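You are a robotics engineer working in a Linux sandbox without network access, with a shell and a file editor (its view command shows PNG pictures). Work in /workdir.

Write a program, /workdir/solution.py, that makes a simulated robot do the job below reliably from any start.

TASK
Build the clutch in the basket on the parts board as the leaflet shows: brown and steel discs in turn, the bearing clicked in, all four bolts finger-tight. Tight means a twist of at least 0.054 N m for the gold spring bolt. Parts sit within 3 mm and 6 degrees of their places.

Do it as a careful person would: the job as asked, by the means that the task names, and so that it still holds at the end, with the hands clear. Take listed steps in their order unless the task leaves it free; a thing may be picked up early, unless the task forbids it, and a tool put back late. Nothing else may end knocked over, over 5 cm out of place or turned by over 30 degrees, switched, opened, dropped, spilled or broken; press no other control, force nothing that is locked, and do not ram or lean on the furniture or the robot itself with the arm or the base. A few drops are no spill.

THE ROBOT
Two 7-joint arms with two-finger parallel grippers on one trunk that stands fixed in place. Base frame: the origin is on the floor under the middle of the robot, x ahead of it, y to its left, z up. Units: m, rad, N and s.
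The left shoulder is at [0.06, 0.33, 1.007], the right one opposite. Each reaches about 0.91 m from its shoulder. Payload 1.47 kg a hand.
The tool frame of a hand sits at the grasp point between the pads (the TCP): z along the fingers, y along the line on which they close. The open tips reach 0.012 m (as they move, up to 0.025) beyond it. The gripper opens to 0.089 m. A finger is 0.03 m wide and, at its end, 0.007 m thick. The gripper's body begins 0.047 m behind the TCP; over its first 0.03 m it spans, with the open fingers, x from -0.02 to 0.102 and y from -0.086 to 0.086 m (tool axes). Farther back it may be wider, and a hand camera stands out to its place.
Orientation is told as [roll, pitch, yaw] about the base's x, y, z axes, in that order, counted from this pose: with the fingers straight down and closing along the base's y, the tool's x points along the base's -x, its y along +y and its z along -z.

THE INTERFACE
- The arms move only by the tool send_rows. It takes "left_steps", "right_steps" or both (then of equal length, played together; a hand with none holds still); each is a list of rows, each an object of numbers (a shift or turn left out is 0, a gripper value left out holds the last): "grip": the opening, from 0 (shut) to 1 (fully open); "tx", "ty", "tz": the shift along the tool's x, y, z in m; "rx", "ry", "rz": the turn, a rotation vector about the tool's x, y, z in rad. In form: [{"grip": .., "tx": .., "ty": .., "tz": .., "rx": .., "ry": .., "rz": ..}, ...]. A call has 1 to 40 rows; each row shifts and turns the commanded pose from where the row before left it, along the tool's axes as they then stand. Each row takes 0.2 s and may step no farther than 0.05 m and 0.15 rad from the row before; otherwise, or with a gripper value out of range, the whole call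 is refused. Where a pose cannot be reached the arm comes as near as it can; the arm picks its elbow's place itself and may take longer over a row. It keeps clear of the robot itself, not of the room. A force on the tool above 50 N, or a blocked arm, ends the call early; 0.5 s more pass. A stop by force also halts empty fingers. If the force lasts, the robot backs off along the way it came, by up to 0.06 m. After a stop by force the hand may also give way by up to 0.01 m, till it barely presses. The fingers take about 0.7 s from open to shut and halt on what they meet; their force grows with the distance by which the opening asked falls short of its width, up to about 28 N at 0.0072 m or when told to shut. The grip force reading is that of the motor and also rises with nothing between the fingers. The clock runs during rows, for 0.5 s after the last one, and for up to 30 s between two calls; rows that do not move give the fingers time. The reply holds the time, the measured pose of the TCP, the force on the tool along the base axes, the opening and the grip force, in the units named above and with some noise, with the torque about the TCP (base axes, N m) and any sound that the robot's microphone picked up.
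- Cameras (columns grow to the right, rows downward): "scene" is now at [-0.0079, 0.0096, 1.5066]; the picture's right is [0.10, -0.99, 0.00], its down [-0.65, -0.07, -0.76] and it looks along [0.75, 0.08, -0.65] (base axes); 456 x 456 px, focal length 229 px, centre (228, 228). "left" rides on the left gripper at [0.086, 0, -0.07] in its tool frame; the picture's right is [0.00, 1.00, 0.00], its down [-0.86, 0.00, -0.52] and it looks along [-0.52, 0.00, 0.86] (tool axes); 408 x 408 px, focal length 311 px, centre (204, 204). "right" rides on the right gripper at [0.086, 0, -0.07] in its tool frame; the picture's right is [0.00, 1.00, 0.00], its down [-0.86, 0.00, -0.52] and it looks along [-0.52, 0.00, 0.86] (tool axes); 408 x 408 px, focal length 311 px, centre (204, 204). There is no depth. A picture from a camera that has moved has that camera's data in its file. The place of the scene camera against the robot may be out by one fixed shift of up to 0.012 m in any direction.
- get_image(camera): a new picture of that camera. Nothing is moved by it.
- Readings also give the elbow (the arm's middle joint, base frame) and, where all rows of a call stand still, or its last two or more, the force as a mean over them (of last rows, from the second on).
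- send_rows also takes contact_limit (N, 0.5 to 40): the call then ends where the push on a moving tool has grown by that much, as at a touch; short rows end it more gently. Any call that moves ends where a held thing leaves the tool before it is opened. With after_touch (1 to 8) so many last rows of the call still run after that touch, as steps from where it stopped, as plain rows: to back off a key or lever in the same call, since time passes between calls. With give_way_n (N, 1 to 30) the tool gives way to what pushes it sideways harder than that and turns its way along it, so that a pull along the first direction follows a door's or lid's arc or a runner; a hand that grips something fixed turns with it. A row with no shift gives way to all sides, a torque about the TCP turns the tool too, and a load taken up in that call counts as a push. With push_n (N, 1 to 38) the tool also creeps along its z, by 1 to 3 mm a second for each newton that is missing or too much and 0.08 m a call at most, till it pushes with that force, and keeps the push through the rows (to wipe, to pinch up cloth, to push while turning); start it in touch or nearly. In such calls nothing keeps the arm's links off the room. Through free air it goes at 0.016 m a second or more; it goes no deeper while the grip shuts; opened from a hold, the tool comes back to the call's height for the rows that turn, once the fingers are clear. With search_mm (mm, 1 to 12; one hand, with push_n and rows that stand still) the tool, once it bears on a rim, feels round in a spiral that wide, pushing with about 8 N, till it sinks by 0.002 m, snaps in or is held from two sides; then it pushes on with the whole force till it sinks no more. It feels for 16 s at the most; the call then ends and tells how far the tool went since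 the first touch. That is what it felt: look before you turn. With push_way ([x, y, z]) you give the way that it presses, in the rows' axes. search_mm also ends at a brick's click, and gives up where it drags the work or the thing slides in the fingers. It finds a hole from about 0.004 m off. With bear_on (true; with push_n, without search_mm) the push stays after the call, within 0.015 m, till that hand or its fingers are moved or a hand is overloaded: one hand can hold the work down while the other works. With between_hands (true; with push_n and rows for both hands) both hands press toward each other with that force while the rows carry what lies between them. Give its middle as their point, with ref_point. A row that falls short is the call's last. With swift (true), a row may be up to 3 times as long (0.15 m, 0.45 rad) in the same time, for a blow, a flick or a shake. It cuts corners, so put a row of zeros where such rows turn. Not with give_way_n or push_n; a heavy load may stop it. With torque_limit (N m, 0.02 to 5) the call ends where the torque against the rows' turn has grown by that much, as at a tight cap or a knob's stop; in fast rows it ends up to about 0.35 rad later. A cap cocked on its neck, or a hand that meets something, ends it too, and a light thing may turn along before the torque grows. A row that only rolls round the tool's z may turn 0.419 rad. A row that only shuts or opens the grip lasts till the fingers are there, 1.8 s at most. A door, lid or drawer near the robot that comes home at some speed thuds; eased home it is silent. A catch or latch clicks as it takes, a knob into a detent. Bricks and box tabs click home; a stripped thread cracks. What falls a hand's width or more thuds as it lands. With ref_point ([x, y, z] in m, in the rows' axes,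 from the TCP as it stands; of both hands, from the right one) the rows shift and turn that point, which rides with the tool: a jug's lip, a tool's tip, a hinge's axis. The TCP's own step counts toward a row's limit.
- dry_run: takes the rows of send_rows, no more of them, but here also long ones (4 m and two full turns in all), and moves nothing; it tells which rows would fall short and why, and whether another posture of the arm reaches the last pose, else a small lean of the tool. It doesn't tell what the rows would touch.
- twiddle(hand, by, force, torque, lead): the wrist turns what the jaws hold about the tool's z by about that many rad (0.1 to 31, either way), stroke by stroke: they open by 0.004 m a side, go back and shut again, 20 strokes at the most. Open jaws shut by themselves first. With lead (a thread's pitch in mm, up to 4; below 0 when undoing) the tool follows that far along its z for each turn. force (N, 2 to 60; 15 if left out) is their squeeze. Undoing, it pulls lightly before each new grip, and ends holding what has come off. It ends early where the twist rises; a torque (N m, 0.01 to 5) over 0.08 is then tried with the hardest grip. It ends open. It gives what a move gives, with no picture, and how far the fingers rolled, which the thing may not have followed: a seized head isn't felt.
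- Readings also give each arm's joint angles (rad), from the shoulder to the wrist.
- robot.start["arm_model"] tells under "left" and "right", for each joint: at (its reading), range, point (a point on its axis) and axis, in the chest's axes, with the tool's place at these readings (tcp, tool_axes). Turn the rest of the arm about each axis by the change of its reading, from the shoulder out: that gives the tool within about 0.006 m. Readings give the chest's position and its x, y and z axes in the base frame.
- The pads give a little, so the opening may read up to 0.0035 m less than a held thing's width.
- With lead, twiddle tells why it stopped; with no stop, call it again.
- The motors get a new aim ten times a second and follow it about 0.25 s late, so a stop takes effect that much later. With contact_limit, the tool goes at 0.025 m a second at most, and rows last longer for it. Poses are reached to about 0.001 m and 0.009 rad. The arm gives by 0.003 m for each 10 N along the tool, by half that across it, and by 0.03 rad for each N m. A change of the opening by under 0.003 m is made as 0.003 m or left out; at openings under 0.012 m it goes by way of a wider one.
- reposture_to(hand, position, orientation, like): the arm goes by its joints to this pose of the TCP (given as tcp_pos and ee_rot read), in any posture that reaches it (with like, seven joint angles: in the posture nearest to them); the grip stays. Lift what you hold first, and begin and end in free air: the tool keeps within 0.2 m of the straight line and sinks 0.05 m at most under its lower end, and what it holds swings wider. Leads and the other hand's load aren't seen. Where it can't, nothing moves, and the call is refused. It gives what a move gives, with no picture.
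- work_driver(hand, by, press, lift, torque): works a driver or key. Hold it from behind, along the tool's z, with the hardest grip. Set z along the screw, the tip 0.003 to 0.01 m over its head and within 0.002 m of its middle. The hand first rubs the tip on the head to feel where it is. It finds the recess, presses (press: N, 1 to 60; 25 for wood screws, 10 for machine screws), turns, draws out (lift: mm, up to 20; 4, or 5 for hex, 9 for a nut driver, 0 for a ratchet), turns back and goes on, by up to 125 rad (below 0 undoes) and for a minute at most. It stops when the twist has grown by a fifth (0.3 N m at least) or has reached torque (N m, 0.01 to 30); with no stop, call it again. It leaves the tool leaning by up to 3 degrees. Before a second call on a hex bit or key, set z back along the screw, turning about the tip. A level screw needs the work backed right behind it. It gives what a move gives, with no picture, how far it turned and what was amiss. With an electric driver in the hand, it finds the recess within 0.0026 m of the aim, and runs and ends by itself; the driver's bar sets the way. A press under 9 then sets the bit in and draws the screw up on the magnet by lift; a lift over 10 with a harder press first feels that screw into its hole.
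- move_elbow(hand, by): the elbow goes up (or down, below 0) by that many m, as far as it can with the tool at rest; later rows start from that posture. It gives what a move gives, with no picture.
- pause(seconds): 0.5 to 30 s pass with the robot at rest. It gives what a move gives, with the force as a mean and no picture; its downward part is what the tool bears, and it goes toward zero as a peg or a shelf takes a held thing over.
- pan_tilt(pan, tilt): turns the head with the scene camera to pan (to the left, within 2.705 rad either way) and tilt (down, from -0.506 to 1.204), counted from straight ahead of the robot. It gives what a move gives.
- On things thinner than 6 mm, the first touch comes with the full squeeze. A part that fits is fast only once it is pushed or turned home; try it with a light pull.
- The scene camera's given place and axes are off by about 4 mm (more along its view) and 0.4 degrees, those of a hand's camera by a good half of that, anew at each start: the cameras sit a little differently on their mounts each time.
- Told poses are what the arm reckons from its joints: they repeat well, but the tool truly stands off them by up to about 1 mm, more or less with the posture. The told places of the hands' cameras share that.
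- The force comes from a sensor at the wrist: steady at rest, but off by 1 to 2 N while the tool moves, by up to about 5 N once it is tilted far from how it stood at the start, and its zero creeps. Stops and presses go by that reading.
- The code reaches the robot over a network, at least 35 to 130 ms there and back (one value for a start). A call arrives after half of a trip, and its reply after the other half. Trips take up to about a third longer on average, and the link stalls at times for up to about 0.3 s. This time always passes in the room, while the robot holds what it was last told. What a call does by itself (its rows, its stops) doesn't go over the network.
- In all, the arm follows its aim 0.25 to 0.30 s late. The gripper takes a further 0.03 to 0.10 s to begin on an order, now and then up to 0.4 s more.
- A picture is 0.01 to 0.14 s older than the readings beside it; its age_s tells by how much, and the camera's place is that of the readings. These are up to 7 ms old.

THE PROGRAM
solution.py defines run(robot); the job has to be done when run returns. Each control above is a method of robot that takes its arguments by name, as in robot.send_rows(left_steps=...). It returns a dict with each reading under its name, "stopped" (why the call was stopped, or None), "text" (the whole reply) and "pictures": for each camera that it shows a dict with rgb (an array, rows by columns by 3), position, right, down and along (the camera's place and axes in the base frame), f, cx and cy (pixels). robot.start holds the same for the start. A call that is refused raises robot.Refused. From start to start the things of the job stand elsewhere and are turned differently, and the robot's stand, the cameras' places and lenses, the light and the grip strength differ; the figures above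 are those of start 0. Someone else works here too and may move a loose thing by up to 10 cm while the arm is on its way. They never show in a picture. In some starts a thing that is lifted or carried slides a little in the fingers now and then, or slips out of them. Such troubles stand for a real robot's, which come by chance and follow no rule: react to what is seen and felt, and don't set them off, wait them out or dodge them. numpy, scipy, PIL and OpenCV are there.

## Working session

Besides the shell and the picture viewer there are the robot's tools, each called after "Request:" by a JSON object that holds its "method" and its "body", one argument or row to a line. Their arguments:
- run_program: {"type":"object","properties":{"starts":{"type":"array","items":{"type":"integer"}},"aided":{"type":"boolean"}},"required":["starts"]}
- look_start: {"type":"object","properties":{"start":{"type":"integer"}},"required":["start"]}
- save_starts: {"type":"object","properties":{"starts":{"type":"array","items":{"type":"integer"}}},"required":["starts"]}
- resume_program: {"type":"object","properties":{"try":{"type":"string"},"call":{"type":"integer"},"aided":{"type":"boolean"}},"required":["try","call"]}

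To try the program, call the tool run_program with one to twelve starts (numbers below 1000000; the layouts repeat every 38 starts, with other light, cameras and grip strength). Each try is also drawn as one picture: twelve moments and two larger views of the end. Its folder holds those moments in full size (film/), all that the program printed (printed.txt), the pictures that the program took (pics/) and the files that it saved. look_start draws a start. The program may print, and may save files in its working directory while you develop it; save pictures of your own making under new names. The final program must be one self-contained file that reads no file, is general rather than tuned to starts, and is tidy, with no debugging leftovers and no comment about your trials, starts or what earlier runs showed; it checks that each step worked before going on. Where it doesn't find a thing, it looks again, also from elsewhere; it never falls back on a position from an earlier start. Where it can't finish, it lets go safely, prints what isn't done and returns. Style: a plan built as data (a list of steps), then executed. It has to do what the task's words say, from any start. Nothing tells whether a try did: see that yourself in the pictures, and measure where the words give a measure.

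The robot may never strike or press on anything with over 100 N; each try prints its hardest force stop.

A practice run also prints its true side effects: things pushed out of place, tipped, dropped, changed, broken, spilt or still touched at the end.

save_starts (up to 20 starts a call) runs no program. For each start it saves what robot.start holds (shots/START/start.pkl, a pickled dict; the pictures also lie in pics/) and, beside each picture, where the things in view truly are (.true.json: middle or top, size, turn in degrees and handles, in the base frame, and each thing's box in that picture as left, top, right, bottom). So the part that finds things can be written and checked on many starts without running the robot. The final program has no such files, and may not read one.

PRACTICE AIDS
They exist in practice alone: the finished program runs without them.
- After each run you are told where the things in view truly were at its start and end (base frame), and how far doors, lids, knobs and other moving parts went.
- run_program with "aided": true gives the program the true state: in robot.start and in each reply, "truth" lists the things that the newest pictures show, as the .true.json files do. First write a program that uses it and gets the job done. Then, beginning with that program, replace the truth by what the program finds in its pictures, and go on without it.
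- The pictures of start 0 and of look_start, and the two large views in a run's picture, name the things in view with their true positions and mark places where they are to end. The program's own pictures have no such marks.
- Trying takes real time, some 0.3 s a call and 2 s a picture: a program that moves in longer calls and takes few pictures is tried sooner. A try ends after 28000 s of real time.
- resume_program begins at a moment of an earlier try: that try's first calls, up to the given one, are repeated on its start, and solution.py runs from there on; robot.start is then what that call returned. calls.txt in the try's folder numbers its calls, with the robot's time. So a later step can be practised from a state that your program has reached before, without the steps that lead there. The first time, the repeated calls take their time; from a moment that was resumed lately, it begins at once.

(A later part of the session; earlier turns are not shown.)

```bash
cd /workdir && cat src/b_things.py src/c_arm.py
```

```text
# --------------------------------------------------------------------------- the things of the job
# The board's frame and the basket's frame have their origin in the middle of the mat's top, with
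# x pointing away from the front edge. A part's frame has z along its axis, from its lower end up.

MAT_HEIGHT = 0.754  # above the floor; refined by touch
MAT_HALF = 80 * MM
BOARD_TOP, TABLE_TOP = -2 * MM, -14 * MM
BOARD_X, BOARD_Y = (-0.15, 0.13), (-0.35, 0.29)
FURNITURE = [  # x from, x to, y from, y to, top
    (*BOARD_X, *BOARD_Y, BOARD_TOP),
    (-MAT_HALF, MAT_HALF, -MAT_HALF, MAT_HALF, 0.0),
    (-0.140, 0.120, 0.148, 0.268, 0.023),  # disc rack
    (-0.109, -0.081, -0.316, -0.114, 0.017),  # bolt rail
    (0.022, 0.058, -0.308, -0.272, 0.011),  # pin block
    *[(-0.036, -0.024, y - 0.006, y + 0.006, 0.007) for y in (-0.14, -0.19, -0.24, -0.29)],  # pegs
    (-0.90, 0.70, -0.90, -0.72, 2.0),  # wall
]
WOOD = np.array([0.2, -0.33])  # the board's colour: logs of red and of blue over green
LEAFLET_HALF, LEAFLET_DEPTH, LEAFLET_HEIGHT = 0.21, 0.193, 0.265

WALL_INSIDE, WALL_OUTSIDE, WALL_TOP, SLOT_HALF = 56 * MM, 60.6 * MM, 46 * MM, 9.4 * MM
GEAR_RADIUS, GEAR_TOP = 69 * MM, 9 * MM
HUB_INSIDE, HUB_OUTSIDE, HUB_TOP = 39.5 * MM, 44.5 * MM, 34.5 * MM
SHAFT_TOP, STACK_FLOOR = 30 * MM, 19.5 * MM
POST_RADIUS, POST_HOLE, POST_TOP = 4.5 * MM, 2.65 * MM, 56 * MM
POSTS = 27 * MM * heading(np.array([45, -135, -45, 135]) * DEG)
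DISC_INSIDE, DISC_OUTSIDE, TAB_HALF = 45.8 * MM, 54.4 * MM, 7 * MM
PLATE_FACE, CUP_RADIUS, BOSS_RADIUS = 15.2 * MM, 9.7 * MM, 16.5 * MM


@dataclass(frozen=True)
class Kind:
    name: str
    cylinders: tuple  # along the axis, in mm: from, to, radius
    patch: float = 0.0  # the area of its colour in a picture from above, in square mm
    handles: tuple = (0,)  # the cylinders that may be gripped
    opening: float = 16 * MM  # of the fingers, when they come down round it
    rests: tuple = ((0, (0,)),)  # tilts at which it can lie, each with tilts from which it settles there
    hole: float = 0.0  # the inner radius, if it is a ring

    @property
    def body(self):
        return np.array(self.cylinders) * MM

    @property
    def length(self):
        return self.body[-1, 1]

    @property
    def radius(self):
        return self.body[:, 2].max()

    def rims(self, count=24):
        """For each cylinder, points round its two ends."""
        return np.array([np.vstack([circle(r, low, count), circle(r, high, count)]) for low, high, r in self.body])


BROWN = Kind("brown disc", ((0, 3, 62),), hole=DISC_INSIDE)
STEEL = Kind("steel disc", ((0, 1.6, 54.2),), hole=DISC_INSIDE)
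PLATE = Kind("pressure plate", ((0, 12, 39), (12, 15.5, 54), (15.5, 26, 16.5)), 9000, (2,), 46 * MM)
BEARING = Kind("bearing", ((0, 8, 13),), 520, (0,), 35 * MM)
SEAL = Kind("bearing's blue seal", ((7.8, 8, 10.8),), 330)
SPRING = Kind("spring", ((0, 28, 8.8),), 420, (0,), 27 * MM, ((0, (0, 15)), (90, (90,))))
BOLT = Kind("bolt", ((0, 12, 3), (12, 14, 10), (14, 22, 5.4)), 300, (0, 1, 2), 27 * MM,
            ((0, (0,)), (60, (60, 68)), (122, (122, 137))))
PIN = Kind("lifter pin", ((0, 1.5, 3.7), (1.5, 8, 4.5), (8, 18, 7), (18, 19, 6.2)), 200, (2,), 23 * MM,
           ((0, (0,)), (90, (90, 105, 120))))

RACK_Y = 0.208
RACK = [(BROWN, x, 0.056) for x in (-0.010, -0.046, -0.082, -0.118)] + [(STEEL, x, 0.051) for x in (0.026, 0.062, 0.098)]


@dataclass(eq=False)
class Part:
    kind: Kind
    pose: np.ndarray
    shots: list = field(default_factory=list)  # close pictures of it as it lies now
    known: bool = True  # whether the pose is more than a guess

    @property
    def middle(self):
        return self.pose[:3, 3] + self.pose[:3, 2] * self.kind.length / 2


class Bench:
    """What is known of the work place, and the room that it leaves for the arms."""

    CORNER, CELLS = np.array([-0.7, -0.9]), (1300, 1600)

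    def __init__(self, board, leaflet=None):
        self.board, self.basket = board, board
        self.leaflet = board @ shift(0.17) if leaflet is None else leaflet  # the middle of its front edge
        self.loose = []  # Parts, with poses in the base frame
        self.fitted = []  # Parts, with poses in the basket's frame

    def set_board(self, board):
        """Takes the board to be at this pose, with the discs in its rack."""
        self.__init__(board)
        for kind, slot, height in RACK:
            self.loose.append(Part(kind, board @ shift(slot, RACK_Y, height) @ spin(Y, 90 * DEG)
                                   @ level(0, 0, -kind.length / 2, 22.5 * DEG)))

    def note_lost(self, kind, point):
        """Notes that a part lies somewhere under a point, in a way that isn't known yet."""
        below = point - self.heights().gap(point, -4) * Z
        self.loose.insert(0, Part(kind, pose(below), known=False))

    def with_only(self, *loose):
        other = copy.copy(self)
        other.loose = list(loose)
        return other

    def assembly(self):
        """The fitted parts, with poses in the base frame."""
        return [Part(part.kind, self.basket @ part.pose) for part in self.fitted]

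    def is_in_basket(self, point, within=15 * MM):
        return norm((point - self.basket[:3, 3])[:2]) < within

    def is_open(self, point, kind):
        """Whether a part of this kind can be told from its surroundings at a point."""
        local, on_leaflet = carry(inverse(self.board), point[None])[0], carry(inverse(self.leaflet), point[None])[0]
        if norm(local[:2]) < GEAR_RADIUS:
            return kind in (SPRING, BOLT) and any(part.kind is PLATE for part in self.fitted)
        return (rectangle_mask(local, (-0.21, 0.35), (-0.55, 0.14)) and local[2] < 0.05
                and not rectangle_mask(on_leaflet, (-0.008, LEAFLET_DEPTH), (-LEAFLET_HALF - 0.008, LEAFLET_HALF + 0.008)))

    def free_spots(self, kind, room):
        """Up to two flat spots on the board with room for a part, as near to the robot as may be."""
        spots = carry(self.board, grid_points(np.arange(-0.138, 0.12, 0.01), np.arange(-0.34, 0.12, 0.01)).reshape(-1, 3))
        free = sum(room.gap(spots, round(kind.radius / MM) + extra) > -0.5 * MM for extra in (8, 16, 24, 32, 45, 60))
        flat = np.abs(room.gap(spots, -9) - room.gap(spots, 9)) < 0.5 * MM
        far = np.hypot(spots[:, 0] - 0.06, np.abs(spots[:, 1]) + 0.33)  # from the farther shoulder
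        costs = np.where(flat & (free > 0), 8 * np.maximum(far, 0.55) - 0.5 * free, np.inf)
        chosen = []
        while len(chosen) < 2 and np.isfinite(costs.min()):
            chosen.append(spots[costs.argmin()])
            costs[norm(spots - chosen[-1]) < 0.12] = np.inf
        return chosen

    def heights(self, without=None):
        """A map of the highest thing over each square millimetre, in the board's frame."""
        grid = np.full(self.CELLS, TABLE_TOP, np.float32)
        to_board = inverse(self.board)

        def raise_to(outline, top):
            cells = np.round((outline[:, 1::-1] - self.CORNER[::-1]) / MM).astype(np.int32)
            cells = np.clip(cells, 0, np.array(self.CELLS[::-1]) - 1)
            column, row, columns, rows = cv2.boundingRect(cells)
            inside = np.zeros((rows, columns), np.uint8)
            cv2.fillConvexPoly(inside, cv2.convexHull(cells - (column, row)), 1)
            patch = grid[row:row + rows, column:column + columns]
            np.maximum(patch, top, out=patch, where=inside > 0)

        def raise_ring(where, inner, outer, top):
            rims = carry(where, np.array([circle(radius, z, 48) for radius in (inner, outer) for z in (0, top)]))
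            for k in range(48):
                piece = rims[:, [k - 1, k]].reshape(-1, 3)
                raise_to(piece, piece[:, 2].max())

        for x0, x1, y0, y1, top in FURNITURE:
            raise_to(grid_points((x0, x1), (y0, y1)).reshape(-1, 3), top)
        for share in np.arange(0, 1, 0.05):
            xs, ys = np.array([share, 2 - share]) * LEAFLET_DEPTH / 2, np.array([-1, 1]) * (LEAFLET_HALF + 0.012)
            raise_to(carry(to_board @ self.leaflet, grid_points(xs, ys).reshape(-1, 3)), share * LEAFLET_HEIGHT + 0.01)
        basket = to_board @ self.basket
        for radius, top in (GEAR_RADIUS, GEAR_TOP), (WALL_OUTSIDE, STACK_FLOOR), (HUB_OUTSIDE, SHAFT_TOP):
            raise_to(carry(basket, circle(radius)), top)
        raise_ring(basket, HUB_INSIDE, HUB_OUTSIDE, HUB_TOP)
        raise_ring(basket, WALL_INSIDE, WALL_OUTSIDE, WALL_TOP)
        for x, y, _ in POSTS:
            raise_to(carry(basket, circle(POST_RADIUS, x=x, y=y)), POST_TOP)
        for part in self.assembly() + [part for part in self.loose if part is not without]:
            if part.kind.hole:
                raise_ring(to_board @ part.pose, part.kind.hole, part.kind.radius, part.kind.length)
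            else:
                for rims in carry(to_board @ part.pose, part.kind.rims()):
                    raise_to(rims, rims[:, 2].max())
        return HeightMap(grid, to_board, self.CORNER)


class HeightMap:
    def __init__(self, grid, to_board, corner):
        self.grids, self.to_board, self.corner = {0: grid}, to_board, corner

    def gap(self, points, berth=0):
        """How far each point is above the highest (or, below 0, lowest) within berth (mm) of it."""
        if berth not in self.grids:
            brush = cv2.getStructuringElement(cv2.MORPH_ELLIPSE if berth < 5 else cv2.MORPH_RECT, (2 * abs(berth) + 1,) * 2)
            self.grids[berth] = (cv2.dilate if berth > 0 else cv2.erode)(self.grids[0], brush)
        grid = self.grids[berth]
        local = points @ self.to_board[:3, :3].T + self.to_board[:3, 3]
        cells = np.clip(np.round((local[..., :2] - self.corner) / MM).astype(int), 0, np.array(grid.shape) - 1)
        return local[..., 2] - grid[cells[..., 0], cells[..., 1]]

    def finger_gap(self, tools, width, berth):
        """For each tool pose, how far the fingers could sink before they touch something."""
        return self.gap(carry(tools, finger_points(width)), berth).min(-1)

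    def hand_gap(self, tools, width, berth):
        """The same for the whole hand."""
        body = self.gap(carry(tools, body_points(width)), berth + 7).min(-1) - 4 * MM
        return np.minimum(self.finger_gap(tools, width, berth), body)

    def resting(self, kind, where):
        """A part's pose, raised or lowered so that it just stands on what is under it."""
        return moved(where, -self.gap(carry(where, kind.rims().reshape(-1, 3)), -3).min() * Z)

    def arm_gap(self, joints):
        """The same for the links between the given joint positions."""
        shares = np.linspace(0, 1, 5)[:, None, None, None]
        points = joints[:, 2:6] * shares + joints[:, 3:7] * (1 - shares)
        return self.gap(points, 62).min((0, 2)) - 62 * MM


# --------------------------------------------------------------------------- the arms

FULL_OPENING = 89 * MM
PAD_HALF = 15 * MM
HAND_DOWN = np.diag([-1.0, 1.0, -1.0])
CAMERA_ON_TOOL = aligned((0.0857, 0, -0.0702), (-0.5175, 0, 0.8557), (-0.8557, 0, -0.5175))
HAND_BODY = [((-0.024, 0.024), (-0.053, 0.053), (-0.070, -0.047)),
             ((-0.036, 0.036), (-0.053, 0.053), (-0.170, -0.070)),
             ((-0.056, -0.036), (-0.030, 0.030), (-0.118, -0.080)),
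             ((0.036, 0.107), (-0.030, 0.030), (-0.105, -0.062))]


def tip_reach(width):
    """How far the finger tips stand beyond the TCP; they swing on an arc as they open."""
    return 0.0251 - 0.055 + np.sqrt(0.055 ** 2 - ((width - 0.018) / 2) ** 2)


def finger_boxes(width):
    """Pad, back and knuckle of each finger, in the tool's frame."""
    tip, inner = tip_reach(width), width / 2
    return [(xs, (side * inner, side * (inner + thick)), (tip - back, tip - front))
            for side in (-1, 1)
            for xs, thick, front, back in (((-PAD_HALF, PAD_HALF), 0.0065, 0.0, 0.040),
                                           ((-0.009, 0.009), 0.013, 0.008, 0.042),
                                           ((-0.015, 0.015), 0.020, 0.040, 0.060))]


def finger_points(width):
    return np.vstack([edge_points(*box, 0.0044) for box in finger_boxes(width)[:2] + finger_boxes(width)[3:5]])


def body_points(width):
    span = 0.052 + 0.38 * width
    links = (-0.015, 0.015), (-span, span), (-0.080, tip_reach(width) - 0.058)
    return np.vstack([edge_points(*box, 0.014) for box in finger_boxes(width)[2::3] + [links] + HAND_BODY])


class Chain:
    """Kinematics of one arm, for many postures at once."""

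    def __init__(self, model, chest):
        self.at = np.array(model["at"])
        self.low, self.high = np.array(model["range"]).T
        self.points = carry(chest, np.vstack([model["point"], model["tcp"]]))
        self.axes = unit(np.array(model["axis"]) @ chest[:3, :3].T)
        self.tool_axes = Rotation.from_matrix(chest[:3, :3] @ np.array(model["tool_axes"]).T).as_matrix()
        self.skew = np.array([np.cross(np.eye(3), axis) for axis in self.axes])
        self.shoulder = self.points[1]

    def forward(self, angles):
        """Joint positions, joint axes and tool pose of each posture."""
        turns = np.atleast_2d(angles) - self.at
        joints, axes = np.empty((len(turns), 8, 3)), np.empty((len(turns), 7, 3))
        joints[:, 0], rotation = self.points[0], np.eye(3)
        for j, skew in enumerate(self.skew):
            axes[:, j] = rotation @ self.axes[j]
            turn = turns[:, j, None, None]
            rotation = rotation @ (np.eye(3) + np.sin(turn) * skew + (1 - np.cos(turn)) * (skew @ skew))
            joints[:, j + 1] = joints[:, j] + rotation @ (self.points[j + 1] - self.points[j])
        tools = np.tile(np.eye(4), (len(turns), 1, 1))
        tools[:, :3, :3], tools[:, :3, 3] = rotation @ self.tool_axes, joints[:, 7]
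        return joints, axes, tools

    def approach(self, angles, goals, rounds, ease=np.ones(7), damping=1e-5):
        """Least joint motion toward the goals; returns the postures and what is left to go."""
        for _ in range(rounds + 1):
            joints, axes, tools = self.forward(angles)
            turn = rotation_vector(goals[..., :3, :3] @ tools[:, :3, :3].swapaxes(1, 2))
            error = np.hstack([goals[..., :3, 3] - tools[:, :3, 3], turn])
            lever = np.concatenate([np.cross(axes, joints[:, 7:] - joints[:, :7]), axes], 2)
            eased = lever * ease[:, None]
            change = (eased @ np.linalg.solve(lever.swapaxes(1, 2) @ eased + damping * np.eye(6), error[..., None]))[..., 0]
            angles = angles + change / np.maximum(1, np.abs(change / np.sqrt(ease)).max(1, keepdims=True) / 0.4)
        return angles, norm(error[:, :3]) + 0.2 * norm(error[:, 3:])

    def follow(self, angles, path):
        """The postures that the arm goes through along a path of tool poses, and the worst miss."""
        postures, worst = [], 0.0
        for goal in path:
            angles, miss = self.approach(np.atleast_2d(angles), goal, 3)
            postures.append(angles[0])
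            worst = max(worst, miss[0])
        return np.array(postures), worst

    def strain(self, angles, room):
        """A cost for postures near a joint's limit, full stretch, a flat wrist or the furniture."""
        def short(value, enough, scale):
            return (np.maximum(0, enough - value) / scale) ** 2
        joints = self.forward(angles)[0]
        margin = np.minimum(angles - self.low, self.high - angles).min(1)
        off_trunk = np.maximum(joints[:, 5:, 0] - 0.2, np.abs(joints[:, 5:, 1]) - 0.28).min(1)
        return (short(margin, 0.55, 0.25) + short(angles[:, 3], 0.85, 0.3) + short(off_trunk, 0.03, 0.03)
                + short(room.arm_gap(joints), 0.03, 0.012) + 0.3 * short(angles[:, 5], 0.4, 0.6)
                + 0.15 * angles[:, 2] ** 2 + 0.08 * angles[:, 4] ** 2)

    def solve(self, goals, room):
        """The easiest posture for each tool pose and its strain, which is infinite out of reach."""
        best, least = np.zeros((len(goals), 7)), np.full(len(goals), np.inf)
        wrists = goals[:, :3, 3] - 0.247 * goals[:, :3, 2] - self.shoulder
        near = np.flatnonzero(norm(wrists) < 0.73)
        if not len(near):
            return best, least
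        hand = np.sign(self.axes[0, 2])
        for swivel in (0.0, -0.8, 0.8):
            angles = np.tile([0, 0.2, swivel, 1.8, 0, 1.0, 0], (len(near), 1))
            angles[:, 0] = hand * np.arctan2(wrists[near, 1], wrists[near, 0]) - 0.7 * swivel
            angles, _ = self.approach(angles, goals[near], 8, np.array([1, 1, 0.02, 1, 1, 1, 30]), 2e-3)
            angles[:, 3] = np.maximum(angles[:, 3], 0.6)
            angles, miss = self.approach(angles, goals[near], 7, np.array([1, 1, 0.1, 1, 1, 1, 1]))
            angles[:, 6] = wrapped(angles[:, 6])
            strain = np.where((miss < 0.3 * MM) & (angles[:, 3] > 0.45), self.strain(angles, room), np.inf)
            better = strain < np.minimum(least[near], TOO_STRAINED)
            best[near[better]], least[near[better]] = angles[better], strain[better]
        return best, least


TOO_STRAINED = 3.0
LEFT_THE_TOOL = "the held thing left the tool"


class Arm:
    """One arm with its gripper and camera."""

    def __init__(self, robot, side, readings, bench):
        self.robot, self.side, self.readings, self.bench = robot, side, readings, bench
        chest = pose(readings["chest position"], np.array(readings["chest axes"]).T)
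        self.chain = Chain(readings["arm_model"][side], chest)
        self.aim = self.tool
        self.mount = np.eye(4)  # from the camera's told pose to its true one
        self.offsets = []  # from the camera's told place to where the TCP's reading puts it
        self.wood = WOOD  # the board's colour in this camera
        self.load = None  # the held Part, with its pose in the tool's frame
        self.heard = []  # the texts of the replies that told of a sound

    def reading(self, name):
        return np.array(self.readings[f"{self.side}_{name}"])

    @property
    def tool(self):
        return pose(self.reading("tcp_pos"), Rotation.from_euler("xyz", self.reading("ee_rot")).as_matrix() @ HAND_DOWN)

    @property
    def angles(self):
        return self.reading("joint angles")

    @property
    def width(self):
        return float(self.reading("width"))

    def call(self, control, **arguments):
        reply = getattr(self.robot, control)(**arguments)
        self.readings.update(reply)
        if "heard:" in reply["text"]:
            self.heard.append(reply["text"].split("heard:")[1].splitlines()[0])
        if LEFT_THE_TOOL in (reply["stopped"] or "") and self.load:
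            self.bench.note_lost(self.load.kind, Part(self.load.kind, self.tool @ self.load.pose).middle)
            self.load = None
            raise self.halted(reply["stopped"])
        return reply

    def halted(self, reason):
        return Setback(f"the {self.side} arm was stopped: {reason.split(': ')[-1].split(';')[0]}")

    def send(self, rows, **options):
        return self.call("send_rows", **{f"{self.side}_steps": rows}, **options)

    def grip(self, width):
        self.send([{"grip": float(np.clip(width / FULL_OPENING, 0, 1))}])
        return self.width

    def let_go(self, width):
        self.load = None
        self.grip(width)

    def play(self, path, step=0.04, **options):
        """Runs through the tool poses of a path; returns why it was stopped, if it was."""
        poses = [self.aim]
        for goal in path:
            poses += between(poses[-1], goal, step)
        changes = [inverse(a) @ b for a, b in zip(poses, poses[1:])]
        rows = [dict(zip(("tx", "ty", "tz", "rx", "ry", "rz"), map(float, [*c[:3, 3], *rotation_vector(c)])))
                for c in changes]
        for first in range(0, len(rows), 40):
            stopped = self.send(rows[first:first + 40], **options)["stopped"]
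            if stopped:
                self.aim = self.tool
                if "row's line" in stopped:
                    way = unit(poses[-1][:3, 3] - poses[-2][:3, 3])
                    self.aim = moved(poses[-1], way * (way @ (self.tool - poses[-1])[:3, 3]))
                return stopped
        self.aim = poses[-1]
        return None

    def is_at(self, goal):
        error = inverse(goal) @ self.tool
        return norm(error[:3, 3]) < 1.3 * MM and norm(rotation_vector(error)) < 0.7 * DEG

    def move(self, *path, step=0.04):
        """Moves through free air to the last pose of a path."""
        for _ in range(3):
            stopped = self.play(path, step)
            if stopped and (LEFT_THE_TOOL not in stopped or len(path) > 3):
                raise self.halted(stopped)
            if not self.is_at(path[-1]):
                self.call("pause", seconds=0.5)
            if self.is_at(path[-1]):
                return
            self.aim, path = self.tool, path[-1:]
        if norm((self.tool - path[-1])[:3, 3]) > 3 * MM:
            raise Setback(f"the {self.side} arm fell short of its goal")

    def settle(self, goal, step=0.04):
        """Moves to a pose, and then takes out what the arm is off by when it is at rest."""
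        self.move(goal, step=step)
        self.call("pause", seconds=0.5)
        self.aim = self.tool
        self.move(goal)

    def rise(self, height, step=0.04):
        self.move(self.lifted(self.aim, self.angles, height)[0][-1], step=step)

    def reaches(self, goal):
        """Whether the straight way to a pose is within reach."""
        postures, miss = self.chain.follow(self.angles, between(self.aim, goal, 0.02))
        return miss < MM and postures[:, 3].min() > 0.5

    def feel(self, goal, force=3.0):
        """Moves gently to a pose; True if the hand touched something on the way."""
        stopped = self.play([goal], 2.5 * MM, contact_limit=force)
        if stopped and "as much as was asked" not in stopped:
            raise self.halted(stopped)
        return bool(stopped)

    def is_clear(self, path, room):
        """Whether hand and load keep off everything along a path, or no nearer than at its ends."""
        path = np.array(path)
        gaps = room.hand_gap(path, self.width, 6)
        if self.load:
            rims = self.load.kind.rims().reshape(-1, 3)
            gaps = np.minimum(gaps, room.gap(carry(path @ self.load.pose, rims), 6).min(1))
        return gaps.min() >= min(10 * MM, gaps[0], gaps[-1]) - 0.5 * MM

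    def lifted(self, tool, angles, height):
        """The way up from a pose, drawn toward the shoulder where the reach would not do."""
        inward = unit((self.chain.shoulder - tool[:3, 3]) * (1, 1, 0))
        for draw in (0.0, 0.3, 0.7):
            way = between(tool, moved(tool, height * (Z + draw * inward)), 0.02)
            postures, miss = self.chain.follow(angles, way)
            if miss < MM and postures[-1, 3] > min(0.5 if height < 0.025 else 0.6, angles[3] - 0.02):
                break
        return way, postures[-1]

    def travel(self, goal, angles=None, width=None):
        """Goes over all that is in the way to a tool pose, arriving in about the given posture."""
        if width is not None:
            self.travel(goal, angles)
            if abs(self.width - width) > MM:
                self.grip(width)
            return
        room = self.bench.heights()
        if angles is None:
            (angles,), (strain,) = self.chain.solve(goal[None], room)
            if np.isinf(strain):
                raise Setback(f"the {self.side} arm can't reach where it has to go")
        origin = self.aim, self.angles
        for height in (0.0, 0.02, 0.04, 0.07, 0.10, 0.14, 0.19):
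            up, start = self.lifted(*origin, height)
            down, end = self.lifted(goal, angles, height)
            line = np.linspace(start, end, int(np.abs(end - start).max() / 0.04) + 2)
            joints, _, across = self.chain.forward(line)
            across = [up[-1], *across[1:-1], down[-1]]
            if not self.is_clear(across, room) or room.arm_gap(joints).min() < 0:
                continue
            across = spaced(across)
            postures, miss = self.chain.follow(start, across)
            strain, planned = self.chain.strain(postures, room), self.chain.strain(line, room)
            if miss < MM and strain.max() < planned.max() + 1.5 and strain[-1] < planned[-1] + 0.5:
                return self.move(*[up[-1]] * (height > 0), *across, *[goal] * (height > 0))
            if height >= 0.07 and self.repose(up[-1], down[-1], end):
                return self.move(goal)
        raise Setback(f"the {self.side} arm finds no free way")

    def repose(self, start, goal, angles):
        """Goes from start to goal by the joints, into the given posture; False if the robot won't."""
        self.move(start)
        orientation = Rotation.from_matrix(goal[:3, :3] @ HAND_DOWN).as_euler("xyz")
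        try:
            stopped = self.call("reposture_to", hand=self.side, position=goal[:3, 3].tolist(),
                                orientation=orientation.tolist(), like=angles.tolist())["stopped"]
        except self.robot.Refused:
            return False
        self.aim = self.tool if stopped else goal
        if stopped:
            raise self.halted(stopped)
        return True

    def park(self):
        """Takes the hand out of the other arm's way."""
        inward = np.arange(0, 70, 10) * DEG
        ways = yaw_of(self.bench.board) + np.sign(self.chain.shoulder[1]) * (45 * DEG - inward)
        spots = np.array([pose(self.chain.shoulder + 0.32 * heading(way), HAND_DOWN) @ spin(Z, np.pi - way) for way in ways])
        _, spot, angles = self.best_of(spots, 5 * inward)
        if norm((self.tool - spot)[:3, 3]) > 0.1:
            self.travel(spot, angles)

    def best_of(self, tools, costs, checked=True):
        """Of several tool poses, the free one that is easiest to go to: cost, pose and posture."""
        room = self.bench.heights()
        angles, strain = self.chain.solve(tools, room)
        costs = costs + strain + 0.25 * norm(angles - self.angles)
        if checked:
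            costs[room.hand_gap(tools, FULL_OPENING, 6) < 12 * MM] = np.inf
        return costs.min(), tools[costs.argmin()], angles[costs.argmin()]

    def view_of(self, target, distance, elevation, unlike=(), normal=None):
        """The easiest way to look at a point, from another side than the given camera places.

        A flat thing with the given normal is not looked at edge on.
        """
        azimuth, slope = np.array(list(itertools.product(np.arange(0, 360, 20), (15, 0, -12, -25)))).T * DEG
        ahead, pitch = heading(azimuth), (elevation + slope)[:, None]
        along, down = ahead * np.cos(pitch) - Z * np.sin(pitch), ahead * np.sin(pitch) + Z * np.cos(pitch)
        tools = np.array([aligned(target - distance * a, a, d) for a, d in zip(along, down)]) @ inverse(CAMERA_ON_TOOL)
        costs = (slope / (14 * DEG)) ** 2
        sight = target - 6 * MM * Z - along[:, None] * np.arange(25, 150, 3)[:, None] * MM
        costs += 6 * (self.bench.heights().gap(sight, 4).min(1) < 0)
        for eye in unlike:
            costs += 12 * np.maximum(0, along @ unit(target - eye) - 0.7)
        if normal is not None:
            costs += 8 * ramp(np.abs(along @ normal), 0.7, 0.2)
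        return self.best_of(tools, costs)

    def shoot(self):
        self.call("pause", seconds=0.5)
        self.aim = self.tool
        picture = self.robot.get_image(camera=self.side)["pictures"][self.side]
        self.offsets.append((self.tool @ CAMERA_ON_TOOL)[:3, 3] - picture["position"])
        return Shot({**picture, "position": picture["position"] + np.mean(self.offsets, 0)}, self)


def spaced(path, step=0.036, turn=0.13):
    """Thins out a dense path (without its first pose) to about one pose for each row."""
    kept = [path[0]]
    for last, this in zip(path, path[1:]):
        change = inverse(kept[-1]) @ this
        if (norm(change[:3, 3]) > step or norm(rotation_vector(change)) > turn) and last is not kept[-1]:
            kept.append(last)
    return kept[1:] + [path[-1]]
```

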